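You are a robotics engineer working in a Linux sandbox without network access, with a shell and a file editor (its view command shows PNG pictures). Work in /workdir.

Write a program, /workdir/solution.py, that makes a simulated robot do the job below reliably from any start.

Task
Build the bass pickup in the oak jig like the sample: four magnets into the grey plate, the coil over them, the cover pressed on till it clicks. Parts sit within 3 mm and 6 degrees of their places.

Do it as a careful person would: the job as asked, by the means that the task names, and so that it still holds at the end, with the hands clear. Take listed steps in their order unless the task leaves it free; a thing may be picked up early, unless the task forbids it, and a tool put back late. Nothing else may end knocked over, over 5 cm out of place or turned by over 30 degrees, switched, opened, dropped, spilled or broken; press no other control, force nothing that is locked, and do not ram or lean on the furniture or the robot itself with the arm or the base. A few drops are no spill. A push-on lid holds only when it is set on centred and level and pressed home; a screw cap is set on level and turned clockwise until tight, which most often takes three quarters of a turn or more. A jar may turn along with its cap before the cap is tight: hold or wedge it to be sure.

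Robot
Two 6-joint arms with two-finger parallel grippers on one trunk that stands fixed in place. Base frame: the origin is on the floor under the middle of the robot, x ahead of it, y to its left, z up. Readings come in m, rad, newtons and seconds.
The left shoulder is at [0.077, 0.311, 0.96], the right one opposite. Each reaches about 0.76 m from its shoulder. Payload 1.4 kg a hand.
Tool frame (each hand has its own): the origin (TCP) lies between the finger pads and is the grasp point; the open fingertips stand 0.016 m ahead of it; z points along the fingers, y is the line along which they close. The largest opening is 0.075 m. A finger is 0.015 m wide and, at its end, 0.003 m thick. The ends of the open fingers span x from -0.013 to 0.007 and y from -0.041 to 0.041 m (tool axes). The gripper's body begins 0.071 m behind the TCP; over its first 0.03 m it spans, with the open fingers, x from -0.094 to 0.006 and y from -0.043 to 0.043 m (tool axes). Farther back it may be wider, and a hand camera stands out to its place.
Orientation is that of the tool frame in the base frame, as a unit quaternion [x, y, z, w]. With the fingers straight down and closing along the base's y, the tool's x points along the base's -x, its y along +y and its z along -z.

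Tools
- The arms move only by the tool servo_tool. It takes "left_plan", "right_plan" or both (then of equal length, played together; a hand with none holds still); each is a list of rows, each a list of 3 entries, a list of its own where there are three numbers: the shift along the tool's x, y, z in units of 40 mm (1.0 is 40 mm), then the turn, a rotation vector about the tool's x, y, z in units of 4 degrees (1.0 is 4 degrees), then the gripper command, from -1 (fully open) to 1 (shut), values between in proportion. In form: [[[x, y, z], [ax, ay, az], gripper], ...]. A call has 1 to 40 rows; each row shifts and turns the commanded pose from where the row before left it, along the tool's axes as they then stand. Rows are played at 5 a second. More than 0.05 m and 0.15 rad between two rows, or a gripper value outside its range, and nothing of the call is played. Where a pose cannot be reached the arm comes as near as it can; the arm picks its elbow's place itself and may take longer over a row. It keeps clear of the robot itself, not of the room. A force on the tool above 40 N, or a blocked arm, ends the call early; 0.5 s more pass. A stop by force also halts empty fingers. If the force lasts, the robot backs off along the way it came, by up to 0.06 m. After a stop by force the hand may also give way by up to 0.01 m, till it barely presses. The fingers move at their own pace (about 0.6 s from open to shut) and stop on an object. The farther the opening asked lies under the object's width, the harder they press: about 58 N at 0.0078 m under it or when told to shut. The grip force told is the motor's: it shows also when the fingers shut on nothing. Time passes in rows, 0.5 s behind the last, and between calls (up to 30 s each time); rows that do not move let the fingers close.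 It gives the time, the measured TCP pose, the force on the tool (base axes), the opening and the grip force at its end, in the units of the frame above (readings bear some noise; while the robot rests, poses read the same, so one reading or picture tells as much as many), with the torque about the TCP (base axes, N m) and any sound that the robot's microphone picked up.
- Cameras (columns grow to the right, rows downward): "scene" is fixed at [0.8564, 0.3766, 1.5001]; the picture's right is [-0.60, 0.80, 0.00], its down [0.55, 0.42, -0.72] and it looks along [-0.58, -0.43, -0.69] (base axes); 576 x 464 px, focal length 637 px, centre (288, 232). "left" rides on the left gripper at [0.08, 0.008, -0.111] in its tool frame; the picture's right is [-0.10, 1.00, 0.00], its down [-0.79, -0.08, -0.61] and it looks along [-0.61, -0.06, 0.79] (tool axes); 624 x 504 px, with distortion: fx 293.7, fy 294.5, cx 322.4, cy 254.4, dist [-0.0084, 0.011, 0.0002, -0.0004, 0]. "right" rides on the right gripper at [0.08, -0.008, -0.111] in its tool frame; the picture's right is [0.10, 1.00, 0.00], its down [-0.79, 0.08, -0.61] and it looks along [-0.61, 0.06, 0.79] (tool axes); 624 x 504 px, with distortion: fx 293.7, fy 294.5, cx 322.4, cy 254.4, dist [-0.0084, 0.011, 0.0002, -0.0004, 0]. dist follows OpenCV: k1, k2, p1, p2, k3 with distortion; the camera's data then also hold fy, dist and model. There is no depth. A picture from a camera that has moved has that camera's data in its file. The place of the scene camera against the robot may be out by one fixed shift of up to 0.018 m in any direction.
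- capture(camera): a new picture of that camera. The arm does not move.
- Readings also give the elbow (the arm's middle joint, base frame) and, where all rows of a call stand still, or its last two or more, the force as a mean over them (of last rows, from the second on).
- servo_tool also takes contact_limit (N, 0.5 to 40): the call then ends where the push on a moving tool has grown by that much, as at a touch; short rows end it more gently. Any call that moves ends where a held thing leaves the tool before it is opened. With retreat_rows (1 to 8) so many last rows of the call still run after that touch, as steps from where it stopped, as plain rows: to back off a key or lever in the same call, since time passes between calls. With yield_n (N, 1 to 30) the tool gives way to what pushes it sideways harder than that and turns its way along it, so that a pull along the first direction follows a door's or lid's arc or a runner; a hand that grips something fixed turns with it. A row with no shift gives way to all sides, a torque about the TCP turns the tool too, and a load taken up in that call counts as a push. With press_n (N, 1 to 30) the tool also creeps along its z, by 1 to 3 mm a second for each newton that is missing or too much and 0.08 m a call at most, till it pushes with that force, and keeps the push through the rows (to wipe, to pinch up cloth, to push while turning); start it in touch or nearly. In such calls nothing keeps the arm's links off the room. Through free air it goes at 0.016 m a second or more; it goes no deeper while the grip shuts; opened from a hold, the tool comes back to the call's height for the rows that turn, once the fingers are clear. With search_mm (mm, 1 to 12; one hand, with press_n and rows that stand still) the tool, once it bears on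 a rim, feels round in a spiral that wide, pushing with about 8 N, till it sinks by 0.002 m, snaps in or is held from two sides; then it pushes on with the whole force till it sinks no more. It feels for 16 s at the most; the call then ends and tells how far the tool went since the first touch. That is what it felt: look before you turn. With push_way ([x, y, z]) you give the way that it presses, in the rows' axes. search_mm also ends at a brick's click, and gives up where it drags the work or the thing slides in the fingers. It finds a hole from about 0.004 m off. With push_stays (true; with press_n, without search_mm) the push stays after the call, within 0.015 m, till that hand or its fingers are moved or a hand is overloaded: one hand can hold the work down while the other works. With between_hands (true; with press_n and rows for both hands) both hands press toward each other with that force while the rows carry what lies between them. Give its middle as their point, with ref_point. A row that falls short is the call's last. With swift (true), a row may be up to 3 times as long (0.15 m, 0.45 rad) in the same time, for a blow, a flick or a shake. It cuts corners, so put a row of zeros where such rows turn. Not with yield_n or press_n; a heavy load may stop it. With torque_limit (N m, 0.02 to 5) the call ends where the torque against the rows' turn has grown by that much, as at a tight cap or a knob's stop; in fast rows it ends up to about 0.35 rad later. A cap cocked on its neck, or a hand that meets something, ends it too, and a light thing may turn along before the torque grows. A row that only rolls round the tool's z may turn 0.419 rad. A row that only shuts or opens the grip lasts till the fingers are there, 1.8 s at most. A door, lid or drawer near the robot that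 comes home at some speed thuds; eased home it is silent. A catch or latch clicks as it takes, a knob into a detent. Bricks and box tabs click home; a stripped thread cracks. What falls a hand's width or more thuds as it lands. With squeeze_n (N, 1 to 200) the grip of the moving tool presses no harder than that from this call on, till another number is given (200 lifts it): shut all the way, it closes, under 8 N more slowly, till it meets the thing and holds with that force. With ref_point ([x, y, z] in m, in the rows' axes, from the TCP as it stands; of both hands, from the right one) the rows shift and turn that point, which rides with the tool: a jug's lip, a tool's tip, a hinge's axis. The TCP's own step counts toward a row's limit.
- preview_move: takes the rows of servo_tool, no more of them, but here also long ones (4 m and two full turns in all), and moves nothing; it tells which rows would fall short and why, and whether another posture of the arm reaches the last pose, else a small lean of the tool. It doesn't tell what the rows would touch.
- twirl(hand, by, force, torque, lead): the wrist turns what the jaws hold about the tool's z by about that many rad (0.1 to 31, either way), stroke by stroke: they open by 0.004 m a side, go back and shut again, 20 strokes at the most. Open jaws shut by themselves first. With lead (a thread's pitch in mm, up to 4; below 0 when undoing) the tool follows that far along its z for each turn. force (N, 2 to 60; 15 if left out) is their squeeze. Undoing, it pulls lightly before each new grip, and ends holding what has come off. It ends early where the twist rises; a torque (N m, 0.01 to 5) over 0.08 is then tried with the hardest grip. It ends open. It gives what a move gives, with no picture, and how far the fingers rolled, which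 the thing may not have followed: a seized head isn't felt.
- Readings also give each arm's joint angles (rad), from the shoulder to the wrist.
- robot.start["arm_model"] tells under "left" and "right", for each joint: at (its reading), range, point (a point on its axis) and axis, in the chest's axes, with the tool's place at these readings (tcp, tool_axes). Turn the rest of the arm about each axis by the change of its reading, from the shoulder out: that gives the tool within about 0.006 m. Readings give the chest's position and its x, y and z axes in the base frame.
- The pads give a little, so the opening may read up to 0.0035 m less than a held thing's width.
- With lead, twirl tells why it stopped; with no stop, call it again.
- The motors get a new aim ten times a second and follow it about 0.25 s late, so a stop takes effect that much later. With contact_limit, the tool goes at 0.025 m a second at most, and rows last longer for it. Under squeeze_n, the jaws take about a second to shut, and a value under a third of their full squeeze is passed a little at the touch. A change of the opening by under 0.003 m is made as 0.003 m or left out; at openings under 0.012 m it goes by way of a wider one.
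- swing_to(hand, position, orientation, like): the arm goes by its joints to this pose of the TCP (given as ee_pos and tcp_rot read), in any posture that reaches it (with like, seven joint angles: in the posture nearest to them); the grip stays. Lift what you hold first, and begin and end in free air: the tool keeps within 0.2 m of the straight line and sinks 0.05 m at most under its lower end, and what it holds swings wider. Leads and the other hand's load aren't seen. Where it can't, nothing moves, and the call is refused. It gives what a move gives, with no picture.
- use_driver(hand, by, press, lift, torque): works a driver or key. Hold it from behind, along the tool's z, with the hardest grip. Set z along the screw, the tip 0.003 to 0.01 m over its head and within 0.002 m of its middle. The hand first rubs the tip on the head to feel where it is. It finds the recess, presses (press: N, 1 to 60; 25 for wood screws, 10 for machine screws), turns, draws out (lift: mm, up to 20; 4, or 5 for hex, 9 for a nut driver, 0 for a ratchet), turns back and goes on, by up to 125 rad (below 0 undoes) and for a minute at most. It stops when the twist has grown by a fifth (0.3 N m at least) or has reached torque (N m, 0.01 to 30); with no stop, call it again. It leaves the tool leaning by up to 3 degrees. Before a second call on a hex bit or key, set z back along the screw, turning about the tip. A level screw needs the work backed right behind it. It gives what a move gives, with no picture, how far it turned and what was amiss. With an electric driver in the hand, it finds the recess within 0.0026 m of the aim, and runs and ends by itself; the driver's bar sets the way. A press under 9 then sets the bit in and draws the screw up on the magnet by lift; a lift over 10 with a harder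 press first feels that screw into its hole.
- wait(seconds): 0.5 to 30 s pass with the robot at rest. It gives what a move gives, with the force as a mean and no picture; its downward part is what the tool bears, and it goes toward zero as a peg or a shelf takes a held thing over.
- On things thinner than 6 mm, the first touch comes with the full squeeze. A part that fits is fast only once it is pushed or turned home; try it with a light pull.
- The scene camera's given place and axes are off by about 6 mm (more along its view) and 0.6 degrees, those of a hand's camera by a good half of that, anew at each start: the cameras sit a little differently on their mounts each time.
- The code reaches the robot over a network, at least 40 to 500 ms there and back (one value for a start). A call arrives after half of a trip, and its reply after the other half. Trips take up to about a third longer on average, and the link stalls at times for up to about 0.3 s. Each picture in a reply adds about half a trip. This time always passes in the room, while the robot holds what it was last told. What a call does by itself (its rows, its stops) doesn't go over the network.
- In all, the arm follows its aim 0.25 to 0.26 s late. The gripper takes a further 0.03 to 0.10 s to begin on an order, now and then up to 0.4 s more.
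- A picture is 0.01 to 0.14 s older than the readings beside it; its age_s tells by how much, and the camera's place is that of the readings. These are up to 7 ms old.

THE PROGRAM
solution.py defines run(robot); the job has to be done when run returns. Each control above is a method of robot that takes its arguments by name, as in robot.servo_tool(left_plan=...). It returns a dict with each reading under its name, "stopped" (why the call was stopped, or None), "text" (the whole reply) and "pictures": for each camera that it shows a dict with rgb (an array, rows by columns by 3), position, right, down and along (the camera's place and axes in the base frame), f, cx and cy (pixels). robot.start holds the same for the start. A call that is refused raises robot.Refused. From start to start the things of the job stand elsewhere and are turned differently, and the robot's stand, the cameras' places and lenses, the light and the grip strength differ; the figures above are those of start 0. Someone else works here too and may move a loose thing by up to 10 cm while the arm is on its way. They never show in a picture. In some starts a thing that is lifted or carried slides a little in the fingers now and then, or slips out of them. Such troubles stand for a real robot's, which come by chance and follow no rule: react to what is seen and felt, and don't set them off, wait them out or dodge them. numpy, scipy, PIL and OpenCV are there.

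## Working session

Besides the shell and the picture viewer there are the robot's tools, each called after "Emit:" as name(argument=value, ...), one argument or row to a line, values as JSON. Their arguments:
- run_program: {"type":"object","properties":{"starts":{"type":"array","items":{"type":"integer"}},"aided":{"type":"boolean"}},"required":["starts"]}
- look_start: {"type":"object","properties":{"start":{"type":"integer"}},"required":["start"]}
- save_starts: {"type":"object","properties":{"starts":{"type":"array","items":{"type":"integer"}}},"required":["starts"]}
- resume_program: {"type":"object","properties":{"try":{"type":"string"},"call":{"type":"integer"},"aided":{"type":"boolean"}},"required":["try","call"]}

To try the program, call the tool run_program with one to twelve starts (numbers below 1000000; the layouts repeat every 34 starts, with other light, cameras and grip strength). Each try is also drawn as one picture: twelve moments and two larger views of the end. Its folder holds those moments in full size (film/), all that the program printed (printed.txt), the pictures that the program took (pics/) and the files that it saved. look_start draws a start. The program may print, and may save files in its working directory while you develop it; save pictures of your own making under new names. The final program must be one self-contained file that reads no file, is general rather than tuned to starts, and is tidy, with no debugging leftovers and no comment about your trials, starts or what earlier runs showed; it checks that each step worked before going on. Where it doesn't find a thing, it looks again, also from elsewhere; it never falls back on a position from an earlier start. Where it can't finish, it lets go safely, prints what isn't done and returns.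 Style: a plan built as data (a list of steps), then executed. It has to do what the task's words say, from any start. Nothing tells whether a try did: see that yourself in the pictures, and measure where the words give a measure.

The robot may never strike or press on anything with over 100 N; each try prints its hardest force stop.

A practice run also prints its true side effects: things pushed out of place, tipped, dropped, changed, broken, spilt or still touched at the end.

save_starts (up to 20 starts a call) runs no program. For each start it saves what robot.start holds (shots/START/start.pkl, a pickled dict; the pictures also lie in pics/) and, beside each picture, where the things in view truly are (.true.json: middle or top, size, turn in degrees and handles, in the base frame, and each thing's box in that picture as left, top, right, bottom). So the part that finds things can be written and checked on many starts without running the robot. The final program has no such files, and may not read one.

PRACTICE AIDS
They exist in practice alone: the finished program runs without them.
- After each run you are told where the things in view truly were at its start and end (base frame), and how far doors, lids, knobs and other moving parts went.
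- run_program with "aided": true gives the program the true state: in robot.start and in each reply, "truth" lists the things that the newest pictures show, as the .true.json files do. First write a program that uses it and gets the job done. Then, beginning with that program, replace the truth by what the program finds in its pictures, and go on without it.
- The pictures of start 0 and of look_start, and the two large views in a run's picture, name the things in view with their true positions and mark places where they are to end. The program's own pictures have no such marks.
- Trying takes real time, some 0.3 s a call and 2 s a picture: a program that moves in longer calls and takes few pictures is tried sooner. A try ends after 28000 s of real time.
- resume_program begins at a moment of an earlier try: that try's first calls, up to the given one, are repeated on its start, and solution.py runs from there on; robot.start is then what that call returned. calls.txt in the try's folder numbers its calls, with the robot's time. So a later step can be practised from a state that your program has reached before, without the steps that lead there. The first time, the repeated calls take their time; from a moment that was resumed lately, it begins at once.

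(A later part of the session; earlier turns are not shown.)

```bash
cd /workdir && cat src/d_arm.py src/e_bench.py
```

```text
# ---------------------------------------------------------------- one arm with its camera

class Arm:
    """Moves one arm through true poses, allowing for its calibration and for the friction in its joints."""

    FRICTION = np.array([4, 18, 12, 13, 10, 6]) * 1e-3     # how far a joint trails its command
    STIFFNESS = np.array([80, 80, 80, 10, 10, 10])         # newton metres for each radian that it trails
    LIFTING = np.array([0, 1, 1, 1, 0, 0], bool)           # the joints that move the tool up and down
    MOST_GIVE = np.array([1, 1, 1, 1, 2, 2]) * 0.18        # trailing by more counts as being blocked

    def __init__(self, robot, hand):
        self.robot, self.hand = robot, hand
        self.chain = Chain(robot.start["arm_model"][hand], np.array(robot.start["chest position"]))
        self.heard = ""             # all sounds so far
        self.load = None
        self.take(robot.start)
        told = pose(robot.start[hand + "_ee_pos"], Rotation.from_quat(robot.start[hand + "_tcp_rot"]).as_rotvec())
        self.told_mount = inverse(told) @ Picture(robot.start["pictures"][hand]).told
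        self.calibration = Calibration(self.chain, self.told_mount)
        self.aim = self.chain.solve(told, self.joints)      # the joint angles last commanded
        self.lead = np.outer((-0.8, 0.8), self.FRICTION)    # command minus outcome, turning back and forth
        self.grip = WIDE
        self.way = np.ones(6)       # which way each joint turned in the last descent
        self.finger_sightings = []

    def take(self, reply):
        self.reply = reply
        self.heard += str(reply.get("heard", ""))
        self.joints = np.array(reply[self.hand + "_joint angles"])[Chain.USED]
        self.opening = reply[self.hand + "_opening"]
        self.stray = np.zeros(6)
        if self.load and abs(self.opening - self.load.hold.width) > 4 * MM:
            name, self.load = self.load.shape.name, None
            self.relax()
            raise Trouble(f"the {name} is not in the fingers")
        return reply

    @property
    def pull(self):
        return np.clip((self.joints - self.aim) / self.FRICTION * 2, -1, 1)

    @property
    def tool(self):
        return self.calibration.tool(self.joints, self.pull) @ motion(self.stray)

    def row(self, six):
        return [(six[3:] / 0.04).tolist(), (six[:3] / (4 * DEG)).tolist(), float(1 - 2 * self.grip / WIDE)]

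    def play(self, path=(), grip=None, rest=0, pace=1.0, **options):
        """Commands these joint angles in turn, then rests for some rows."""
        self.grip = self.grip if grip is None else grip
        stations = [self.aim]
        for goal in np.clip(np.reshape(path, (-1, 6)), self.chain.low + 0.005, self.chain.high - 0.005):
            start = stations[-1]
            poses = self.chain.forward(np.linspace(start, goal, 9))
            steps = as_six(inverse(poses[:-1]) @ poses[1:]) * 8
            size = max(np.linalg.norm(steps[:, :3], axis=1).max() / 0.12, np.linalg.norm(steps[:, 3:], axis=1).max() / 0.035)
            stations += list(np.linspace(start, goal, int(size / pace) + 2)[1:])
        poses = self.chain.forward(np.array(stations + stations[-1:] * rest))
        rows = [self.row(six) for six in as_six(inverse(poses[:-1]) @ poses[1:])]
        for first in range(0, len(rows), 40):
            reply = self.take(self.robot.servo_tool(**{self.hand + "_plan": rows[first:first + 40]}, **options))
            if reply["stopped"] or any("out of reach" in key for key in reply):
                self.relax()
                raise Trouble(f"the {self.hand} arm was stopped on its way")
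        self.aim = stations[-1]

    def swing(self, joints):
        """Commands joint angles outright, which also ends any doubt about what was last commanded."""
        target = self.chain.forward(joints)
        self.take(self.robot.swing_to(hand=self.hand, position=target[:3, 3].tolist(),
                                      orientation=Rotation.from_matrix(target[:3, :3]).as_quat().tolist(),
                                      like=np.insert(joints, 2, 0).tolist()))
        self.aim = joints

    def along(self, tools):
        path = self.calibration.joints(tools)
        if not np.isfinite(path).all():
            raise Trouble(f"the {self.hand} arm cannot reach that far")
        return path

    def leads(self, way):
        return np.where(way > 0, self.lead[1], self.lead[0])

    def descend(self, target, up):
        """Comes straight down onto a pose, against the direction up, with every joint already pulling its way."""
        path = self.along(pose(np.linspace(20 * MM * up, 0, 5)) @ target)
        self.way = np.where(path[-1] >= path[0], 1, -1)
        slack = np.clip(0.012 - np.abs(path[-1] - path[0]), 0.003, 0.006)
        self.play([path[0] + self.leads(-self.way) - self.way * slack], rest=1)
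        self.play(path + self.leads(self.way), rest=2)

    def sink(self, depth, lag=3 * MM):
        """Creeps on downward after a descent, till something holds the tool back by that lag."""
        ease = np.where(self.LIFTING, np.inf, 0.55 * self.FRICTION)     # or the other joints would creep too
        start, aim = self.calibration.tool(self.joints), np.clip(self.aim, self.joints - ease, self.joints + ease)
        depths = np.linspace(0, depth, int(1.5 * depth / lag) + 2)
        path = self.along(raised(start, -depths))
        for joints, depth in zip(path[1:], depths[1:]):
            self.play([aim + joints - path[0]], rest=1)
            say('    sink %.1f lag %.1f' % (depth * 1000, (self.calibration.tool(self.joints)[2, 3] - start[2, 3] + depth) * 1000))  # DEV
            if self.calibration.tool(self.joints)[2, 3] - (start[2, 3] - depth) > lag:
                return

    def learn(self, target, share):
        """Notes by how much the joints have missed the target of the last descent."""
        goal, reached = self.along(np.array([target, self.tool]))
        self.lead[(self.way > 0).astype(int), np.arange(6)] += share * np.clip(goal - reached, -0.03, 0.03)
        self.lead = np.clip(self.lead, -0.02 - self.FRICTION, 0.02 + self.FRICTION)

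    def rise(self, height):
        """Goes straight up by that much, or as far as the arm reaches."""
        path = self.calibration.joints(raised(self.tool, np.linspace(0, height, 6)), self.joints)
        path = path[np.logical_and.accumulate(self.chain.room(path, 0.5) > min(0, self.chain.room(self.joints, 0.5) - 0.01))]
        if len(path) > 1:
            way = np.clip((path[-1] - path[0]) / 0.015, -1, 1)
            self.play(path + np.abs(way) * self.leads(way), rest=1)

    def relax(self):
        """Stops pushing on whatever the hand touches."""
        self.swing(self.joints)

    def give(self, joints, point, force):
        """By how much the joints trail their commands under a push at a point of the tool, both in its axes."""
        wrench = np.concatenate([np.cross(point, force), force], -1)
        return (wrench[..., None, :] @ self.chain.jacobian(joints)[1])[..., 0, :] / self.STIFFNESS

    def press(self, point, force):
        """Pushes with this force, in the axes of the bench, at a point of the tool that is in touch already."""
        goal = self.joints + self.give(self.joints, point, force @ self.tool[:3, :3])
        self.play(np.linspace(self.aim, goal, 5)[1:], rest=3)

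    def look(self, loose=1.0):
        picture = Picture(self.robot.capture(camera=self.hand)["pictures"][self.hand])
        self.block(picture)
        return View(picture, self.calibration, self.joints, self.pull, loose)

    def block(self, picture):
        finger = np.vstack([FINGER, FINGER_ROOT]) + [0, self.opening / 2, 0]
        seen = inverse(self.calibration.mount)
        picture.blocked = picture.hidden([apply(seen, finger[part] * [1, side, 1]) for side in (1, -1)
                                          for part in ([0, 1, 3, 4, 5], [1, 2, 5, 6, 7, 8, 9])], 3)
        picture.blocked[PALM_ROW:] = 1

    def find_fingers(self, picture):
        """Refines where the camera sits from the outline of the fingers in its picture."""
        shape, told = fingers(self.opening), inverse(self.told_mount)
        picture.blocked[:] = 0
        mask = picture.hidden([])
        frame = inverse(self.calibration.mount)
        if not self.finger_sightings:
            pixels, across, _, _ = picture.outline(shape, told, mask)
            side, depth = np.arange(-10, 10.1, 0.5) * MM, np.arange(-12, 12.1, 3) * MM
            tries = pose(list(itertools.product(side, side, depth))) @ told
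            pixels = picture.project(apply(tries, shape.points))
            shade = np.log(picture.channels[..., BLUE] + 20)
            rise = picture.sample(shade, pixels + 1.5 * across) - picture.sample(shade, pixels - 1.5 * across)
            frame = tries[np.tanh(rise / 0.2).mean(1).argmax()]
        doubt = np.array([0.005] * 3 + [3 * MM] * 3)
        sighting = picture.fit(shape, frame, doubt, mask, faint=2.5)
        if sighting.found > shape.proof:
            self.finger_sightings.append(sighting)
            slopes = [np.diag(1 / doubt)] + [s.slope for s in self.finger_sightings]
            goals = [np.zeros(6)] + [s.slope @ as_six(inverse(told) @ s.pose) - s.misfit for s in self.finger_sightings]
            error = np.linalg.lstsq(np.vstack(slopes), np.concatenate(goals), rcond=None)[0]
            self.calibration.mount = inverse(told @ motion(error))
        self.block(picture)


# ---------------------------------------------------------------- room to move

def hand_surface(opening):
    """Points on the fingers, the gripper's body, its camera and the wrist, in the tool frame."""
    points = []
    for z in (16, 12, 8, 3, -3, -9, -15, -22, -29, -36, -43, -50, -57, -64):
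        back = np.interp(z, (-64, -29, 8, 16), (-94, -45, -13, -6))
        thick = np.interp(z, (-60, -12, 16), (27, 7.5, 3))
        for x in np.linspace(back, 6.5, 4 if z > -20 else 2):
            points += [(x, side * (opening / 2 / MM + y), z) for side in (1, -1) for y in (0, thick / 2, thick)]
    points += itertools.product((-94, -45, 6), np.linspace(-43, 43, 11), (-71, -101))
    points += itertools.product((62, 98), (-24, -8, 8, 24), (-95, -130))
    points += itertools.product((-78, -8), (-35, 0, 35), (-130, -170))
    return np.array(points) * MM


class Bench:
    """Knows how near a point is to the things on the bench, and to tall clutter."""

    CELL = 10 * MM
    XS, YS = np.arange(0.2, 0.85, CELL), np.arange(-0.5, 0.5, CELL)
    ZS = TABLE + np.arange(35, 106, 10) * MM
    LOW = TABLE + 13 * MM       # flat clutter is not mapped: only the fingertips go below this

    def __init__(self):
        self.voxels = np.stack(np.meshgrid(self.XS, self.YS, self.ZS, indexing="ij"), -1)
        self.suspect = np.zeros(self.voxels.shape[:3], bool)
        self.empty = np.zeros(self.voxels.shape[:3], bool)
        self.heights = np.full(self.voxels.shape[:2], self.LOW)

    def carve(self, view):
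        """Space through which the bare bench top shows is empty."""
        picture, mask = view.picture, view.picture.hidden([])
        grey, warm = (cv2.blur(picture.channels[..., channel], (3, 3)) for channel in (GREY, WARM))
        clutter = cv2.dilate(((warm > 0.22 * (grey + 20)) | (grey > 225)).astype(np.uint8), np.ones((5, 5)))
        points = apply(inverse(view.camera), self.voxels.reshape(len(self.XS), -1, 3))
        pixels = picture.project(points)
        seen = (picture.sample(mask, pixels, 1, cv2.INTER_NEAREST) == 0) & (points[..., 2] > 0.05)
        hit = picture.sample(clutter, pixels, 0, cv2.INTER_NEAREST) > 0
        self.suspect |= (seen & hit).reshape(self.empty.shape)
        self.empty |= (seen & ~hit).reshape(self.empty.shape)

    def map(self, things):
        """Tall clutter is what has never shown as empty, from the bench top up, where no known thing stands."""
        layers = np.logical_and.accumulate(self.suspect & ~self.empty, -1).sum(-1)
        for thing in things:
            margin = 45 * MM if thing.shape in (JIG, SAMPLE) else 10 * MM
            layers[self.gap(thing, self.voxels[:, :, 0] * [1, 1, 0]) < margin] = 0
        self.heights = cv2.dilate(np.r_[self.LOW, self.ZS + 5 * MM][layers], np.ones((3, 3)))

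    @staticmethod
    def gap(thing, points):
        local = apply(inverse(thing.pose), points)
        beyond = np.abs(local[..., :2]) - (thing.shape.size[:2] / 2 - thing.shape.corner)
        aside = np.linalg.norm(np.maximum(beyond, 0), axis=-1) + np.minimum(beyond.max(-1), 0) - thing.shape.corner
        return np.maximum(aside, local[..., 2])

    def gaps(self, tools, points, things):
        """For each tool pose, the least distance of these points of the hand to the clutter and to each thing."""
        placed = apply(tools, points)
        rows = np.clip(np.round((placed[..., 0] - self.XS[0]) / self.CELL).astype(int), 0, len(self.XS) - 1)
        columns = np.clip(np.round((placed[..., 1] - self.YS[0]) / self.CELL).astype(int), 0, len(self.YS) - 1)
        ground = self.heights[rows, columns]
        ground[(ground == self.LOW) & (np.linalg.norm(points[:, [0, 2]], axis=1) < 50 * MM)] = TABLE - 5 * MM
        return np.stack([(placed[..., 2] - ground).min(-1)] + [self.gap(thing, placed).min(-1) for thing in things], -1)


# ---------------------------------------------------------------- choosing how to hold a part

@dataclass
class Hold:
    """One manner of holding a part."""
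    shape: Shape
    width: float                # of what is between the fingers
    tips: float                 # height of the fingertips over the part's foot
    plays: tuple                # by how many millimetres the fingers may open wider than that width
    leans: range                # degrees by which the hand may lean
    shifts: tuple = (0,)        # millimetres by which it may be off the part's middle, along it
    sides: tuple = (0,)         # and across it
    tilts: tuple = (0, 4, -4, 8, -8)        # degrees by which the part may be tilted, for the sake of reach

    def grasps(self):
        """Poses of the tool in the frame of the part, and how awkward each is."""
        leans, shifts, sides = (grid.ravel() for grid in np.meshgrid(self.leans, self.shifts, self.sides))
        tools = pose(np.c_[shifts, sides, 0 * sides] * MM) @ pointing_down(leans * DEG) @ pose((0, 0, -11 * MM))
        lowest = apply(tools, np.array([[-6, 0, 16], [6, 0, 16]]) * MM)[..., 2].min(-1)
        awkward = ((leans - 10) / 55) ** 2 + (shifts != 0) + 0.6 * (sides != 0)
        return raised(tools, self.tips - self.shape.size[2] - lowest), awkward


HOLDS = {
    MAGNET: [Hold(MAGNET, MAGNET.size[1], 9.5 * MM, (14, 9, 6), range(-40, 31, 5), shifts=(0, 3, -3), tilts=(0,))],
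    COIL: [Hold(COIL, COIL.size[1], 3 * MM, (14, 8), range(-40, 41, 5)),
           Hold(COIL, 7 * MM, 5 * MM, (7,), range(-40, 21, 10), (0, 14, -14), (9, -9), (0, 8, -8))],    # by one wall
    COVER: [Hold(COVER, COVER.size[1], 5 * MM, (14, 8), range(-40, 41, 5))],
}


@dataclass
class Entry:
    """How one kind of part goes into its seat."""
    first: float                # height over the seat at which it first has to fit
    hover: float                # and at which it is aimed
    urge: float                 # how far the soft arm is urged on when the part meets something


ENTRIES = {
    MAGNET: Entry(HOLE_DEPTH, 10 * MM, 3.5 * MM),
    COIL: Entry(15.5 * MM, 24 * MM, 2 * MM),
    COVER: Entry(12 * MM, 18 * MM, 2.5 * MM),
}


@dataclass
class Posture:
    """One way for a hand to stand at a part."""
    cost: float
    turn: np.ndarray            # from the part's own frame to the one in which it is held
    opening: float


def postures(arm, bench, things, hold, frame, grasps):
    """For each grasp, the easiest posture in which this arm has the part at that frame."""
    shape, openings = hold.shape, hold.width + np.array(hold.plays) * MM
    yaw, tilt = (grid.ravel() * DEG for grid in np.meshgrid(np.arange(0, 360, 10 if shape.round else 180), hold.tilts))
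    foot = pose((0, 0, -shape.size[2]))
    turns = foot @ level((0, 0, 0), yaw) @ pose(turn=np.outer(tilt, (1, 0, 0))) @ inverse(foot)
    turns = raised(turns, np.abs(tilt) * shape.size[1] / 2)
    tools = frame @ turns @ grasps[:, None]
    room = np.minimum(*(arm.chain.room(arm.calibration.joints(raised(tools, height))) + allowance
                        for height, allowance in ((0, 0), (28 * MM, 0.03))))
    things = [thing for thing in things if thing.top > apply(frame, shape.shell)[:, 2].min() + HOLE_DEPTH + 1 * MM]
    costs = np.full(room.shape + openings.shape, np.inf)
    fine = room > 0.03
    for index, opening in enumerate(openings):
        gaps = bench.gaps(tools[fine], hand_surface(opening), things)
        cramped = 3 * np.sum((1 - np.minimum(gaps / (9 * MM), 1)) ** 2, -1) + 0.4 * index
        costs[fine, index] = np.where(gaps.min(-1) > 0, cramped + 2 * (gaps.min(-1) < 1 * MM), np.inf)
    costs += (3 * (1 - np.minimum(room / 0.3, 1)) ** 2 - 0.2 * np.minimum(room, 0.6) + (tilt / (7 * DEG)) ** 2)[..., None]
    best = [np.unravel_index(cost.argmin(), cost.shape) for cost in costs]
    return [Posture(cost[i, j], turns[i], openings[j]) for cost, (i, j) in zip(costs, best)]


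@dataclass
class Transfer:
    """One way to take a part from one place to another."""
    cost: float
    arm: Arm
    hold: Hold
    grasp: np.ndarray
    take: Posture
    put: Posture


@dataclass
class Load:
    """A part in the fingers."""
    shape: Shape
    hold: Hold
    seat: np.ndarray            # its pose in the tool frame


class Hunt:
    """Tells where to try a part next that has not gone in, along the fingers' width and across it."""

    OFFSETS = np.array(list(itertools.product(range(-20, 21), range(-12, 13)))) * 0.2 * MM

    def __init__(self):
        self.odds = 1 / (1 + np.sum((self.OFFSETS / [1.8 * MM, 1.1 * MM]) ** 2, 1)) ** 1.5
        self.offset = np.zeros(2)

    def rule_out(self, misses):
        """The seat is unlikely to be where the part has been: this far from the offset that was tried."""
        for miss in misses:
            self.odds *= 1 - 0.6 * np.exp(-np.sum((self.OFFSETS - self.offset - miss) ** 2, 1) / (1.1 * MM) ** 2)
        self.offset = self.OFFSETS[self.odds.argmax()]
```

```bash
cd /workdir && cat src/f_job.py
```

```text
# ---------------------------------------------------------------- looking about

PARTS = {COIL: 1, COVER: 1, MAGNET: 4}
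SEATS = {0: MAGNET, 1: MAGNET, 2: MAGNET, 3: MAGNET, "coil": COIL, "cover": COVER}
OVERVIEWS = (((0.43, 0.28, -90), (0.41, 0.2, 0), (0.43, 0.12, 90), (0.43, 0.0, 70)),       # x, y outward, yaw of the hand
             ((0.52, 0.3, 60), (0.33, 0.26, -60), (0.33, 0.08, -30), (0.5, 0.14, -50)))


class Lookout:
    """Moves the arms over the bench, and keeps track of what is on it."""

    def __init__(self, robot):
        self.robot = robot
        self.arms = [Arm(robot, hand) for hand in HANDS]
        self.world, self.bench = World(), Bench()
        self.jig = self.sample = None
        self.loose = []         # parts that lie about
        self.put = {}           # parts that were put into the jig, by their seats
        self.fitted = {}        # those of them that showed there at the last look
        self.working = None     # the arm that is over the bench

    @property
    def things(self):
        return [thing for thing in (self.jig, self.sample, *self.loose, *self.fitted.values()) if thing]

    @property
    def fallen(self):
        return [thing for thing in self.loose if thing.askew]

    def seat(self, name):
        """Where a part belongs."""
        shape = SEATS[name]
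        if shape is MAGNET:
            return self.jig.pose @ pose((HOLES[name], 0, shape.size[2] - HOLE_DEPTH))
        holes = apply(self.jig.pose, np.outer(HOLES, (1, 0, 0)))[:, :2]
        offsets = np.array([self.put[hole].xy for hole in range(4)]) - holes
        common = np.median(offsets, 0)      # the plate has play in the jig, a magnet hardly any in the plate
        tops = holes + np.clip(offsets, common - 0.6 * MM, common + 0.6 * MM)
        along = HOLES @ tops
        return level((*tops.mean(0), PLATE + shape.size[2]), np.arctan2(along[1], along[0]))

    def seated(self, name):
        """A part as it lies when it has just been put into this seat."""
        return Thing(SEATS[name], raised(self.seat(name), PROUD if name == "cover" else 0))

    def missing(self, shape):
        """How many things of this shape are not accounted for."""
        return PARTS.get(shape, 1) - sum(thing.shape is shape for thing in self.things)

    def forget(self, thing):
        self.loose = [other for other in self.loose if other is not thing]
        self.put, self.fitted = ({name: other for name, other in seats.items() if other is not thing}
                                 for seats in (self.put, self.fitted))

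    def travel(self, arm, goal, grip=None):
        """Goes to these joint angles in an arch that is high enough for all that is in the way."""
        points = hand_surface(max(arm.opening, grip or 0))
        if arm.load:
            points = np.vstack([points, apply(arm.load.seat, arm.load.shape.shell)])
        share = (1 - np.cos(np.linspace(0, np.pi, 25)))[:, None] / 2
        arch = np.sqrt(np.sin(np.pi * share)) * [0, -1, 0, 0, 0, 0]
        paths = np.array([arm.joints + (goal - arm.joints) * share + height * arch for height in np.arange(0, 0.6, 0.05)])
        paths = np.clip(paths, arm.chain.low + 0.01, arm.chain.high - 0.01)
        tools = arm.calibration.tool(paths)
        gaps = self.bench.gaps(tools, points, self.things).min(-1)
        run = np.r_[0, np.cumsum(np.linalg.norm(np.diff(apply(tools[0], points), axis=0), axis=-1).max(-1))]
        wanted = np.minimum(25 * MM, np.minimum(gaps[0, 0] + 0.3 * run, gaps[0, -1] + 0.3 * (run[-1] - run)))
        path = paths[np.argmax(np.minimum((gaps - wanted).min(-1), -1 * MM))]
        path = path[[4, 8, 12, 16, 20, 24]] if run[-1] > 40 * MM else path[[12, 24]]
        way = np.clip((path[-1] - path[-2]) / 0.01, -1, 1)
        path[-1] += np.abs(way) * arm.leads(way)
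        arm.play(path, grip, rest=2)

    def park(self, arm):
        side = np.sign(arm.chain.points[0, 1])
        self.travel(arm, arm.chain.solve(level((0.22, 0.47 * side, 1.0)) @ pointing_down()), None if arm.load else 20 * MM)
        arm.swing(arm.aim)
        self.working = None

    def call_in(self, arm):
        """Makes way for this arm."""
        if self.working not in (None, arm):
            self.park(self.working)
        self.working = arm

    def look_at(self, point, distance, arms=None, yaw=None, earlier=(), target=None):
        """Points a hand camera steeply at a spot, from another side than the earlier views; yaw is a wish for the hand."""
        yaws, leans, further = (grid.ravel() for grid in np.meshgrid(
            np.arange(-150, 151, 15) * DEG, np.arange(-40, 41, 10) * DEG, (0, 0.2)))
        self.bench.map(self.things)
        options = []
        for arm in arms or self.arms:
            cameras = level((0, 0, 0), yaws) @ pointing_down(leans) @ arm.calibration.mount
            rays = cameras[:, :3, :3] @ np.array([0, -0.35, 0.937])
            cameras[:, :3, 3] = point - distance * (1 + further[:, None]) * rays
            tools = cameras @ inverse(arm.calibration.mount)
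            joints = arm.calibration.joints(tools)
            gaps = self.bench.gaps(tools, hand_surface(arm.opening), self.things).min(-1)
            cost = np.arccos(-rays[:, 2]) + 2 * further + 0.25 * (arm is not self.working)
            cost += 0 if yaw is None else 0.5 * np.abs(yaws - yaw)
            for view in earlier:
                cost += np.exp(-np.sum((cameras - view.camera)[:, :3, 3] ** 2, 1) / (0.4 * distance) ** 2)
            cost[(arm.chain.room(joints) < 0.08) | (gaps < 20 * MM)] = np.inf
            options.append((cost.min(), arm, joints[cost.argmin()]))
        cost, arm, joints = min(options, key=lambda option: option[0])
        if not np.isfinite(cost):
            return None
        self.call_in(arm)
        self.travel(arm, joints, 20 * MM)
        return self.observe(arm, target=target, reach=20 * MM)

    def mask(self, view, thing, load=None):
        """What the hand, its load and taller things hide of a thing."""
        seen, floor = inverse(view.camera), thing.top + thing.shape.points[:, 2].min()
        solids = [apply(inverse(view.calibration.mount) @ load.seat, load.shape.shell)] if load else []
        for other in self.things:
            shell = apply(seen, np.maximum(apply(other.pose, other.shape.shell), [-np.inf, -np.inf, floor]))
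            if other.top > thing.top + 0.5 * MM and shell[:, 2].min() > 0.02:
                solids.append(shell)
        return view.picture.hidden(solids)

    def spot(self, view, thing, reach, load=None):
        """Looks for a thing near its known place: None if that is out of view, else its sighting or False."""
        picture, in_jig = view.picture, thing.top > PLATE + 10 * MM and not thing.askew
        shape = COVER_IN_JIG if in_jig and thing.shape is COVER else thing.shape
        frame = inverse(view.camera) @ thing.pose
        distance = np.linalg.norm(frame[:3, 3])
        if distance > 0.45 or view.camera[2, 3] - thing.top < 0.2 * distance or frame[2, 3] < 0.5 * distance:
            return None
        mask = self.mask(view, thing, load)
        _, _, facing, visible = picture.outline(shape, frame, mask)
        if visible.sum() < (0.2 if shape is JIG else 0.6) * facing.sum():
            return None
        if reach and not in_jig:
            yaws = [0] if shape.round else np.arange(-6, 7, 3) * DEG
            matches = [match for match in picture.search(shape, frame, (reach, reach), yaws, mask) if match[0] > 0.4]
            if not matches:
                return False
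            frame = max(matches, key=lambda match: match[0] - 0.2 * np.linalg.norm((match[1] - frame)[:3, 3]) / reach)[1]
        doubt = shape.doubt * (3 if thing.askew else 1)
        starts = frame @ COVER_PLAY if shape is COVER_IN_JIG else [frame]
        sighting = max((picture.fit(shape, start, doubt, mask) for start in starts), key=lambda fit: fit.found)
        proof = shape.proof if in_jig or thing in self.things else 0.86 if shape.round else 0.78
        return sighting if sighting.found > proof else False

    def sight(self, view, thing, reach, load=None):
        """Measures a thing in a view, and tells whether it shows there."""
        sighting = thing not in view.sightings and self.spot(view, thing, reach, load)
        if sighting:
            self.world.accept(view, thing, sighting)
        return thing in view.sightings

    def observe(self, arm, loose=1.0, target=None, reach=14 * MM):
        """Takes a picture and measures the known things in it; a target is sought within the given reach."""
        view = arm.look(loose)
        steady = sum(other.calibration is view.calibration and self.jig in other.sightings for other in self.world.views) > 2
        for thing in self.things + ([] if target in self.things + [None] else [target]):
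            if self.jig and (view.sightings or thing is not self.sample):
                span = (0 if steady else 25 * MM) if thing is self.jig else reach if thing is target else 7 * MM
                self.sight(view, thing, span, arm.load)
        arm.stray = view.stray
        if view.sightings and not arm.load:
            self.bench.carve(view)
        return view

    def find_jig(self, views):
        """Searches the whole bench for the jig."""
        centre = level((0.5, 0, PLATE))
        for view in views:
            picture, mask = view.picture, view.picture.hidden([])
            for _, frame, scale in picture.search(JIG, inverse(view.camera) @ centre, (0.22, 0.33),
                                                  np.arange(0, 180, 5) * DEG, mask, (0.94, 1, 1.06), 1.6 * MM)[:3]:
                frame[:3, 3] /= scale
                sighting = picture.fit(JIG, frame, np.array([0.05] * 3 + [5 * MM] * 3), mask, 5)
                if sighting.seen > 0.8 and sighting.found > 0.82:
                    frame = view.camera @ sighting.pose
                    self.jig = Thing(JIG, level((*frame[:2, 3], PLATE), yaw_of(frame) % np.pi))
                    self.world.accept(view, self.jig, sighting)
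                    return

    def anchor(self, view):
        """Measures the jig in a view whose pose is still rough."""
        picture, mask = view.picture, view.picture.hidden([])
        for _, frame, scale in picture.search(JIG, inverse(view.camera) @ self.jig.pose, (45 * MM, 45 * MM),
                                              np.arange(-9, 10, 3) * DEG, mask, np.arange(0.88, 1.13, 0.04))[:1]:
            frame[:3, 3] /= scale
            sighting = picture.fit(JIG, frame, np.array([0.05] * 3 + [5 * MM] * 3), mask, 5)
            if sighting.seen > 0.7 and sighting.found > 0.8:
                self.world.accept(view, self.jig, sighting)

    def overview(self, arm, spots):
        side = np.sign(arm.chain.points[0, 1])
        views = [self.look_at(np.array([x, y * side, PLATE]), 0.29, [arm], yaw * side * DEG) for x, y, yaw in spots]
        return [view for view in views if view]

    def calibrate(self):
        """Finds the jig and calibrates both arms on it and on their own fingers; gives the views taken."""
        for arm in self.arms:
            arm.find_fingers(Picture(self.robot.start["pictures"][arm.hand]))
            self.park(arm)
        views = {arm: [] for arm in self.arms}
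        for spots, arm in itertools.product(OVERVIEWS, self.arms):
            if not self.jig or not views[arm]:
                new = self.overview(arm, spots)
                for view in new:
                    arm.find_fingers(view.picture)
                views[arm] += new
                if not self.jig:
                    self.find_jig(new)
        if not self.jig:
            raise Trouble("the jig is nowhere to be seen")
        for arm in self.arms[::-1]:
            close = []
            for distance in (0.25, 0.22):
                close += filter(None, [self.look_at(self.jig.pose[:3, 3], distance, [arm], earlier=close)])
            views[arm] += close
            for view in views[arm][::-1]:
                if self.jig not in view.sightings:
                    self.anchor(view)
                self.bench.carve(view)
        return sum(views.values(), [])

    def hints(self, view, shape):
        """What looks like a thing of this shape on the bench, each as (how much so, its pose to the camera)."""
        if shape not in view.hints:
            picture, mask = view.picture, view.picture.hidden([])
            region = level((*self.jig.xy + [-0.06, 0.03], TABLE + shape.size[2]))
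            yaws = [0] if shape.round else np.arange(0, 180, 4) * DEG
            view.hints[shape] = []
            for score, frame, _ in picture.search(shape, inverse(view.camera) @ region, (0.22, 0.35), yaws, mask)[:14]:
                if score > 0.45 and np.linalg.norm(frame[:3, 3]) < 0.45:
                    sighting = picture.fit(shape, frame, shape.doubt, mask)
                    dull = shape is MAGNET and not picture.bright_disc(sighting.pose)
                    view.hints[shape].append((score * sighting.found ** 2 * sighting.seen * (0.3 if dull else 1), frame))
        return view.hints[shape]

    def confirm(self, thing, views, looks=2, arms=None):
        """Looks at a thing from close by, and if it does not show, from elsewhere; the views join the given ones."""
        own = []
        for _ in range(looks):
            view = self.look_at(thing.pose[:3, 3], 0.19 if thing.shape.round else 0.22, arms, earlier=own, target=thing)
            if view:
                own.append(view)
                views.append(view)
                if thing in view.sightings:
                    return True
        return False

    def may_lean(self, thing):
        """Whether a part that was lost on the way seems to touch another thing, so that it need not lie level."""
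        foot = apply(thing.pose, thing.shape.shell) * [1, 1, 0]
        gap = min(self.bench.gap(other, foot).min() for other in self.things)
        return self.put and not thing.shape.round and gap < 3 * MM

    def find(self, shape, views):
        """Checks the likeliest places in these views till no thing of this shape is missing."""
        failed = []
        while self.missing(shape) > 0 and len(failed) < 3:
            hints = [(rating, Thing(shape, view.camera @ frame))
                     for view in views for rating, frame in self.hints(view, shape)]
            hints = [(rating, thing) for rating, thing in hints
                     if all(self.bench.gap(other, np.r_[thing.xy, 0][None])[0] > 4 * MM for other in self.things + failed)]
            ratings = [rating + 0.5 * sum(more for more, other in hints if np.linalg.norm(other.xy - thing.xy) < 9 * MM)
                       for rating, thing in hints]
            say('hints', shape.name, [(round(float(r), 2), (h[1].state[2:5] * [57.3, 1000, 1000]).round().tolist()) for r, h in sorted(zip(ratings, hints), key=lambda e: -e[0])[:1]])  # DEV
            if max(ratings, default=0) < 0.3:
                return
            thing = hints[np.argmax(ratings)][1]
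< truncated lines 270-430 >
...m(thing, views, 1, [arm])
        for other in self.loose:
            near = min(np.linalg.norm(other.xy - spot.xy) for spot in (thing, self.jig)) < 0.17
            if near and not any(other in view.sightings for view in views) and not self.confirm(other, views):
                raise Trouble(f"a {other.shape.name} is no longer where it was")
        self.call_in(arm)
        self.travel(arm, arm.along(target(above + 15 * MM)), way.take.opening)
        self.observe(arm, target=thing)
        if thing not in self.aim_at(arm, lambda: target(above), tips, 0.3 * play, 4, thing).sightings:
            say('  second look')  # DEV
            self.travel(arm, arm.along(target(above + 15 * MM)))
            if thing not in self.observe(arm, target=thing).sightings:
                raise Trouble(f"the {shape.name} is no longer where it was")
        self.aim_at(arm, target, tips, 2.2 * MM, 3, thing)
        arm.relax()
        arm.play(grip=0, rest=5)
        self.forget(thing)
        slip = as_six(way.grasp @ inverse(arm.tool) @ thing.pose @ way.take.turn)
        say('  seat', slip * 1000)  # DEV
        seat = inverse(way.grasp) @ motion(slip * [0, 1, 0, 1, 0, 1])     # the pads centre and square the part
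        arm.load = Load(shape, way.hold, seat)
        arm.rise(35 * MM)

    def release(self, arm, opening):
        arm.relax()
        arm.load = None
        arm.play(grip=opening, rest=4)
        arm.rise(30 * MM)

    def set_down(self, arm, frame, posture):
        """Stands the part that the hand holds on the bench."""
        shape = arm.load.shape

        def target(height=0.0):
            return raised(frame @ posture.turn @ inverse(arm.load.seat), height)

        self.travel(arm, arm.along(target(28 * MM)))
        self.aim_at(arm, lambda: target(9 * MM), arm.load.seat[None, :3, 3], 4 * MM, 2)
        arm.sink(14 * MM)
        rest = arm.tool @ arm.load.seat
        thing = Thing(shape, level((*rest[:2, 3], frame[2, 3]), yaw_of(rest)))
        self.release(arm, posture.opening)
        self.loose.append(thing)
        if thing not in self.observe(arm, target=thing).sightings and not self.confirm(thing, []):
            raise Trouble(f"the {shape.name} does not stand where it was put down")
        return thing

    def insert(self, way, name):
        """Lowers the part that the hand holds into its seat, and lets go."""
        arm, shape = way.arm, way.arm.load.shape
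        entry = ENTRIES[shape]
        ends = apply(arm.load.seat, np.outer((-1, 1), (0 if shape.round else HOLES[-1], 0, 0)) - [0, 0, shape.size[2]])
        hunt = Hunt()

        def target(height):
            seat = self.seat(name)
            if shape is COVER:      # it has to fit over the coil as well as over the magnets
                seat = seat @ motion(0.4 * as_six(inverse(seat) @ self.put["coil"].pose) * [0, 0, 1, 1, 1, 0])
            return raised(seat @ way.put.turn @ pose((*hunt.offset, 0)) @ inverse(arm.load.seat), height)

        def miss():
            return apply(arm.tool, ends) - apply(target(0), ends)

        def over_seat():
            return miss()[:, 2].mean()

        self.travel(arm, arm.along(target(max(entry.hover, 18 * MM) + 12 * MM)))
        self.observe(arm)
        for turn in range(10):
            self.aim_at(arm, lambda: target(entry.hover), ends, 0.9 * MM, 5)
            aimed, last = miss(), np.inf
            # Where the part stops short of its seat but not on the rim, a joint may only have stuck.
            while 2 * MM < over_seat() < last - 1 * MM and abs(over_seat() - entry.first) > 2.5 * MM:
                last = over_seat()
                arm.sink(last + 2 * MM, entry.urge)
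            self.observe(arm, 3)
            say('  over seat', over_seat() * 1000, miss().mean(0) * 1000 + [0, 0, 0], hunt.offset * 1000, np.linalg.norm(miss()[:, :2], axis=1).max().round(4) * 1000)  # DEV
            # The cover has more play on the coil than on the magnets.
            off_centre = shape is COVER and np.linalg.norm(miss()[:, :2], axis=1).max() > 1.2 * MM
            if over_seat() > entry.first - 2.5 * MM:
                hunt.rule_out(np.mean([aimed, miss()], 1) @ (self.seat(name) @ way.put.turn)[:3, :2])
            elif not off_centre or turn > 2:
                self.release(arm, way.put.opening)
                return
            arm.relax()
            arm.rise(10 * MM)
        raise Trouble(f"the {shape.name} does not go in")

    def fit(self, name):
        """Brings a part into this seat, by way of a better place to take it from if need be."""
        shape, seat = SEATS[name], self.seat(name)
        self.bench.map(self.things)
        choices = [(self.transfer(thing, thing.pose, seat), thing) for thing in self.loose if thing.shape is shape]
        if not choices:
            raise Trouble(f"no {shape.name} is at hand")
        way, thing = min(choices, key=lambda choice: choice[0].cost)
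        say('direct', [round(float(c[0].cost), 2) for c in choices])  # DEV
        if way.cost > 3.5 and (moved := self.shift(thing, seat, way.cost - 1.5)):
            thing, way = moved, self.transfer(moved, moved.pose, self.seat(name))
        self.place(thing, way, name)

    def shift(self, thing, seat, worth=np.inf):
        """Puts a part down where it is easier to take to its seat, if both moves cost less than that is worth."""
        relays = [(self.transfer(thing, thing.pose, spot), self.transfer(thing, spot, seat), spot)
                  for spot in self.free_spots(thing.shape, [other for other in self.things if other is not thing])]
        relays = [(cost, first, spot) for first, second, spot in relays if (cost := first.cost + second.cost) < worth]
        if not relays:
            return None
        _, way, spot = min(relays, key=lambda relay: relay[0])
        say('relay', _, way.cost, way.arm.hand, way.hold.width, 'lean %.0f' % (np.arcsin(way.grasp[2, 0]) / DEG), (way.grasp @ [0, 0, 0.011, 1])[:3] * 1000, way.take.turn[2, 1] / DEG, spot[:3, 3])  # DEV
        self.pick(thing, way)
        return self.set_down(way.arm, spot, way.put)

    def lay_flat(self):
        """Lifts a part that lies askew onto the bench, and looks at what was under it."""
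        thing = self.fallen[0]
        self.bench.map(self.things)
        if not self.shift(thing, self.seat(thing.shape.name)):
            raise Trouble(f"neither arm can take hold of the {thing.shape.name} where it has fallen")
        self.take_stock()

    def place(self, thing, way, name):
        """Takes a part into this seat, and checks that it and the parts before it show in their seats."""
        shape, seat = thing.shape, self.seat(name)  # DEV
        if not np.isfinite(way.cost):
            raise Trouble(f"neither arm can bring the {thing.shape.name} to the jig")
        say('FIT', shape.name, name, way.arm.hand, 'cost %.2f %.2f %.2f' % (way.cost, way.take.cost, way.put.cost), 'lean %.0f yaws %.0f %.0f tilt %.0f %.0f' % (np.arcsin(way.grasp[2, 0]) / DEG, yaw_of(thing.pose @ way.take.turn) / DEG, yaw_of(seat @ way.put.turn) / DEG, way.take.turn[2, 1] / DEG, way.put.turn[2, 1] / DEG), way.take.opening, way.put.opening)  # DEV
        self.pick(thing, way)
        self.insert(way, name)
        self.fitted[name] = self.put[name] = self.seated(name)
        wanted = set(self.fitted)
        self.inspect(wanted)
        seen = wanted <= set(self.fitted)  # DEV
        for k, t in self.fitted.items(): say('  fitted', k, seen, (inverse(self.jig.pose) @ t.pose)[:3, 3] * 1000, round((t.state[2] - self.jig.state[2]) / DEG, 1))  # DEV
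        if not wanted <= set(self.fitted):
            raise Trouble(f"after the {thing.shape.name} went in, not all parts show in their seats")

    def cover_centred(self):
        """Whether the holes of the cover lie over the magnets, so that it can go home."""
        if self.clicked or self.jammed or "cover" not in self.fitted:
            return self.clicked
        holes = np.outer(HOLES, (1, 0, 0))
        off = apply(self.fitted["cover"].pose, holes) - apply(self.seat("cover"), holes)
        say('  cover off', np.linalg.norm(off[:, :2], axis=1).max() * 1000)  # DEV
        return np.linalg.norm(off[:, :2], axis=1).max() < 1.5 * MM

    def reseat_cover(self):
        """Lifts the cover off the magnets and sets it on anew."""
        cover = self.fitted["cover"]
        self.place(cover, self.transfer(cover, cover.pose, self.seat("cover")), "cover")
        self.jammed = False
        if not self.cover_centred():
            raise Trouble("the cover is not centred on the magnets")

    def press_posture(self):
        """The arm, tool pose, opening and way to push with which the cover is pressed with the least strain."""
        cover = self.fitted["cover"]
        yaws, leans, slants = (grid.ravel() for grid in np.meshgrid(
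            np.arange(0, 360, 15) * DEG, np.r_[-40:-4:4, 6:31:6] * DEG, (0, 0.1, 0.2)))
        spans = np.arange(7, 21) * MM
        xs, ys = np.abs(np.outer(np.sin(yaws), spans)), np.abs(np.outer(np.cos(yaws), spans))
        land = np.minimum(np.hypot(xs[..., None] - HOLES, ys[..., None]).min(-1) - 5 * MM, COVER.size[1] / 2 - ys)
        openings = 2 * spans[land.argmax(1)] - 3 * MM
        tips = np.outer(np.sign(leans), (-6 * MM, 0, 0)) + [0, 0, 16 * MM]
        tools = cover.pose @ level((0, 0, 0), yaws) @ pointing_down(leans) @ pose(-tips)
        others = [thing for thing in (self.sample, *self.loose) if thing]
        gaps = self.bench.gaps(tools, hand_surface(30 * MM), others).min(-1)
        options = []
        for arm in self.arms:
            outward = (cover.pose[:3, 3] - arm.chain.points[0]) * [1, 1, 0]
            pushes = np.outer(slants, outward / np.linalg.norm(outward)) - [0, 0, 1]
            joints = arm.calibration.joints(tools)
            room = np.minimum(arm.chain.room(joints), arm.chain.room(arm.calibration.joints(raised(tools, 28 * MM))) + 0.03)
            strain = 25 * arm.give(np.nan_to_num(joints), tips, (pushes[:, None] @ tools[:, :3, :3])[:, 0]) / arm.MOST_GIVE
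            cost = (np.sum(strain ** 2, 1) + 5 * slants ** 2 + (1 - np.minimum(room / 0.25, 1)) ** 2
                    + 0.2 * self.setbacks * self.chance.random(len(yaws)))
            best = np.where((room > 0.03) & (gaps > 10 * MM), cost, np.inf).argmin()
            if room[best] > 0.03 and gaps[best] > 10 * MM:
                stance = inverse(cover.pose) @ tools[best]
                options.append((cost[best], arm, stance, openings[best], tips[best], pushes[best]))
                say('press option', arm.hand, round(cost[best], 2), yaws[best] / DEG, leans[best] / DEG, slants[best], openings[best], strain[best], room[best])  # DEV
        if not options:
            raise Trouble("neither arm can press on the cover")
        return min(options, key=lambda option: option[0])[1:]

    def press_cover(self):
        """Presses on the cover beside the magnets, harder and harder, till it clicks."""
        cover = self.fitted["cover"]
        arm, stance, opening, tip, push = self.press_posture()
        self.call_in(arm)
        self.travel(arm, arm.along(raised(cover.pose @ stance, 25 * MM)), opening)
        self.aim_at(arm, lambda: raised(cover.pose @ stance, 9 * MM), tip[None], 1.5 * MM, 3)
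        arm.sink(15 * MM)
        try:
            for force in (10, 16, 20, 23, 25, 33):
                arm.press(tip, force * push)
                say('  press', force, arm.reply.get(arm.hand + '_mean force'), (inverse(cover.pose) @ arm.tool @ np.r_[tip, 1])[:3] * 1000)  # DEV
                if "snap" in arm.heard:
                    break
            arm.play([arm.joints], pace=0.4, rest=1)
        finally:
            self.clicked = "snap" in arm.heard
            self.jammed = not self.clicked
        arm.rise(30 * MM)
        if not self.clicked:
            raise Trouble("the cover does not click")

    def let_go(self):
        """Puts down what a hand still holds, and lifts it clear of the bench."""
        arm = self.working
        if arm:
            arm.relax()
            if not arm.load:
                arm.play(grip=max(arm.opening, 20 * MM), rest=4)
            arm.rise(30 * MM)
            if arm.load:
                shape, grasp = arm.load.shape, inverse(arm.load.seat)
                options = [(spot, *postures(arm, self.bench, self.things, arm.load.hold, spot, grasp[None]))
                           for spot in self.free_spots(shape, self.things)]
                options = [(spot, posture) for spot, posture in options if np.isfinite(posture.cost)]
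                if not options:
                    raise Trouble(f"there is no room to put the {shape.name} down")
                self.set_down(arm, *min(options, key=lambda option: option[1].cost))

    def withdraw(self):
        if self.working:
            self.park(self.working)
        self.clear = True

    def recover(self):
        self.setbacks += 1
        self.let_go()
        if self.order and not self.clicked:
            self.take_stock()


# ---------------------------------------------------------------- the plan

@dataclass
class Step:
    name: str
    work: Callable
    done: Callable


def plan(job):
    def filled(number):
        return job.order is not None and job.order[number] in job.fitted

    return [
        Step("find the jig and the parts", job.survey, lambda: job.order is not None),
        Step("lay a fallen part flat", job.lay_flat, lambda: not job.fallen),
        *(Step(f"set magnet {number + 1} into the plate", lambda number=number: job.fit(job.order[number]),
               lambda number=number: filled(number)) for number in range(4)),
        Step("lay the coil over the magnets", lambda: job.fit("coil"), lambda: "coil" in job.fitted),
        Step("set the cover on", lambda: job.fit("cover"), lambda: "cover" in job.fitted),
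        Step("centre the cover", job.reseat_cover, job.cover_centred),
        Step("press the cover till it clicks", job.press_cover, lambda: job.clicked),
        Step("take the hands clear", job.withdraw, lambda: job.clear),
    ]


def attempt(robot, work):
    """Does some work; tells whether that went without trouble."""
    try:
        work()
    except (Trouble, robot.Refused, np.linalg.LinAlgError) as trouble:
        print("Trouble:", trouble)
        say('TROUBLE', trouble)  # DEV
        return False
    return True


def run(robot):
    job = Job(robot)
    steps = plan(job)
    failures = Counter()
    while pending := [step for step in steps if not step.done()]:
        step = pending[0]
        say('STEP', step.name)  # DEV
        if attempt(robot, step.work) and step.done():
            job.setbacks = 0
            continue
        failures[step.name] += 1
        if failures[step.name] > RETRIES:
            attempt(robot, job.let_go)
            attempt(robot, job.withdraw)
            print("Not done:", "; ".join(step.name for step in steps if not step.done()))
            return
        attempt(robot, job.recover)
```

```bash
cd /workdir && sed -n 265,435p src/f_job.py
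```

```text
                       for rating, thing in hints]
            say('hints', shape.name, [(round(float(r), 2), (h[1].state[2:5] * [57.3, 1000, 1000]).round().tolist()) for r, h in sorted(zip(ratings, hints), key=lambda e: -e[0])[:1]])  # DEV
            if max(ratings, default=0) < 0.3:
                return
            thing = hints[np.argmax(ratings)][1]
            if not self.confirm(thing, views) or self.may_lean(thing):
                failed.append(thing)
                continue
            for view in views:
                if view in self.world.views:
                    self.sight(view, thing, 7 * MM)
            if shape is SAMPLE:
                self.sample = thing
            else:
                self.loose.append(thing)

    def find_askew(self, shape, views):
        """Looks for a part that has fallen onto something, by the pose that suits all these views best."""
        def rests(thing):
            shell = apply(thing.pose, shape.shell)
            gaps = [self.bench.gap(other, shell).min() for other in self.things]
            return abs(min(shell[:, 2].min() - TABLE, *gaps)) < 8 * MM

        tilts = pose(turn=np.array(list(itertools.product((0, -25, 25), (0, -14, 14), [0]))) * DEG)
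        guesses = []
        for view in views:
            mask = view.picture.hidden([])
            for (_, frame), tilt, nearer in itertools.product(self.hints(view, shape)[:2], tilts, (0.04, 0.11, 0.18)):
                start = pose(-nearer * frame[:3, 3]) @ frame @ tilt
                sighting = view.picture.fit(shape, start, np.array([0.15] * 3 + [8 * MM] * 3), mask, 6)
                guesses.append((sighting.found * sighting.seen, Thing(shape, view.camera @ sighting.pose, askew=True)))
        guesses.sort(key=lambda guess: -guess[0])
        things = [thing for rating, thing in guesses if rating > 0.5 and rests(thing)][:24]
        support = [sum(sighting.found for view in views if (sighting := self.spot(view, thing, 6 * MM))) for thing in things]
        say('askew', shape.name, np.round(sorted(support)[-5:], 2), [(t.state * [57.3, 57.3, 57.3, 1000, 1000, 1000]).round(1) for t, s in zip(things, support) if s == max(support)][:1])  # DEV
        if max(support, default=0) > 1:
            thing = things[np.argmax(support)]
            sightings = sum(self.sight(view, thing, 6 * MM) for view in views if view in self.world.views)
            if sightings and self.confirm(thing, views):
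                say('askew found', (thing.state * [57.3, 57.3, 57.3, 1000, 1000, 1000]).round(1))  # DEV
                self.loose.append(thing)

    def shows_seated(self, view, thing):
        """Whether a part shows in its seat; a magnet's end has to be about as bright as those of its neighbours."""
        if not self.sight(view, thing, 0):
            return False
        ends = [np.median(view.picture.shades(inverse(view.camera) @ other.pose, 1 * MM, 2.5 * MM))
                for other in (thing, *self.put.values()) if other.shape is MAGNET and other in view.sightings]
        return thing.shape is not MAGNET or ends[0] > 0.55 * max(ends)

    def inspect(self, wanted=frozenset(SEATS)):
        """Looks at the jig from one side after another, till the wanted seats show filled; gives the views."""
        def filled(name):
            thing = self.put.get(name) or self.seated(name)
            if sum(self.shows_seated(view, thing) for view in views) >= (1 if name in self.put else 2):
                self.fitted[name] = self.put[name] = thing
            return name in self.fitted

        views = []
        for _ in range(3):
            views += filter(None, [self.look_at(self.jig.pose[:3, 3], 0.21, earlier=views)])
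            self.fitted = {}
            if "coil" in self.put and not filled("coil") and filled("cover"):       # it hides the other parts
                self.fitted = dict(self.put)
            elif all([filled(hole) for hole in range(4)]):
                filled("coil")
            if wanted <= set(self.fitted):
                break
        return views

    def take_stock(self, views=()):
        """Finds out anew where all parts are, beginning with these views if there are any."""
        views = list(views)
        if not views:
            views = self.inspect()
            self.loose = [thing for thing in self.loose
                          if any(thing in view.sightings for view in views) or self.confirm(thing, views)]
        for spots, arm in [((), self.arms[0]), *itertools.product(OVERVIEWS[::-1], self.arms)]:
            views += self.overview(arm, spots)
            for shape in (SAMPLE, *PARTS):
                self.find(shape, views)
                if self.put and shape in (COIL, COVER) and self.missing(shape) > 0:
                    self.find_askew(shape, views)
                if self.fallen:     # it may hide parts in the jig till it is lifted off
                    self.fitted = dict(self.put)
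                    return
            if all(self.missing(shape) <= 0 for shape in PARTS):
                return
        raise Trouble("not to be seen: " + ", ".join(shape.name for shape in PARTS if self.missing(shape) > 0))


# ---------------------------------------------------------------- handling the parts

class Job(Lookout):
    """Takes the parts to their seats."""

    def __init__(self, robot):
        super().__init__(robot)
        self.area = None        # corners of the part of the bench where things were found
        self.order = None       # the holes in the order in which they are filled
        self.setbacks = 0       # failures since the last success; they vary the choice of posture
        self.chance = np.random.default_rng(0)
        self.jammed = self.clicked = self.clear = False

    def survey(self):
        self.take_stock([] if self.jig else self.calibrate())
        places = np.array([thing.xy for thing in self.things])
        self.area = places.min(0), places.max(0)
        self.bench.map(self.things)
        hold, hardness = replace(HOLDS[MAGNET][0], shifts=(0,)), []
        for hole, neighbour in ((3, 2), (0, 1)):
            others = [*filter(None, (self.jig, self.sample)), Thing(MAGNET, self.seat(neighbour))]
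            ways = [postures(arm, self.bench, others, hold, self.seat(hole), hold.grasps()[0]) for arm in self.arms]
            hardness.append(min(way.cost for way in itertools.chain(*ways)))
        self.order = (0, 1, 2, 3) if hardness[0] < hardness[1] else (3, 2, 1, 0)

    def transfer(self, thing, source, goal):
        """The best way to take a part from one frame to another."""
        others = [other for other in self.things if other is not thing]
        ways = []
        for arm, hold in itertools.product(self.arms, HOLDS[thing.shape]):
            grasps, awkward = hold.grasps()
            extras = awkward + 0.2 * (arm is not self.working) + 0.5 * self.setbacks * self.chance.random(len(grasps))
            takes, puts = (postures(arm, self.bench, others, hold, frame, grasps) for frame in (source, goal))
            ways += [Transfer(0.7 * take.cost + put.cost + extra, arm, hold, grasp, take, put)
                     for grasp, take, put, extra in zip(grasps, takes, puts, extras)]
        return min(ways, key=lambda way: way.cost)

    def free_spots(self, shape, others):
        """Poses on the bench with room for a part beside these things, among the places where things were found."""
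        (near, right), (_, left) = self.area
        xs, ys = np.arange(near, self.jig.xy[0], 15 * MM), np.arange(right, left, 15 * MM)
        spots = np.array(list(itertools.product(xs, ys, [TABLE])))
        space = np.min([self.bench.gap(other, spots) for other in others], 0) - shape.size[0] / 2
        merit = np.minimum(space, 40 * MM) - 0.15 * np.linalg.norm(spots[:, :2] - [max(0.38, near + 0.02), 0], axis=1)
        chosen = []
        for spot in spots[np.argsort(-merit)][space[np.argsort(-merit)] > 6 * MM]:
            if len(chosen) < 4 and all(np.linalg.norm(spot - other) > 50 * MM for other in chosen):
                chosen.append(spot)
        yaws = [0] if shape.round else np.arange(0, 180, 30) * DEG
        return [level(spot + [0, 0, shape.size[2]], yaw) for spot in chosen for yaw in yaws]

    def aim_at(self, arm, target, points, accuracy, tries, watch=None):
        """Repeats a descent onto target() till these points of the tool arrive within the accuracy; gives the last view."""
        for turn in range(tries):
            arm.descend(target(), watch.pose[:3, 2] if watch else np.array([0, 0, 1]))
            view = self.observe(arm, target=watch)
            miss = apply(arm.tool, points) - apply(target(), points)
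            say('  aim', (miss.mean(0) * 1000).round(2), np.abs(miss[:, :2]).max().round(5) * 1000, arm.leads(arm.way) * 1000)  # DEV
            close = np.linalg.norm(miss[:, :2], axis=1).max() < accuracy and abs(miss[:, 2].mean()) < 2 * MM
            arm.learn(target(), 0.3 if close else 0.6 if turn == 0 else 0.45)
            if close:
                break
        return view

    def pick(self, thing, way):
        arm, shape = way.arm, thing.shape
        tips = np.array([[0, 0, 11 * MM]])
        above = shape.size[2] - way.hold.tips + 5 * MM
        play = way.take.opening - way.hold.width

        def target(height=0.0):
            return thing.pose @ raised(way.take.turn @ way.grasp, height)

        views = []
        self.confirm(thing, views, 1, [arm])
        for other in self.loose:
            near = min(np.linalg.norm(other.xy - spot.xy) for spot in (thing, self.jig)) < 0.17
            if near and not any(other in view.sightings for view in views) and not self.confirm(other, views):
                raise Trouble(f"a {other.shape.name} is no longer where it was")
        self.call_in(arm)
```

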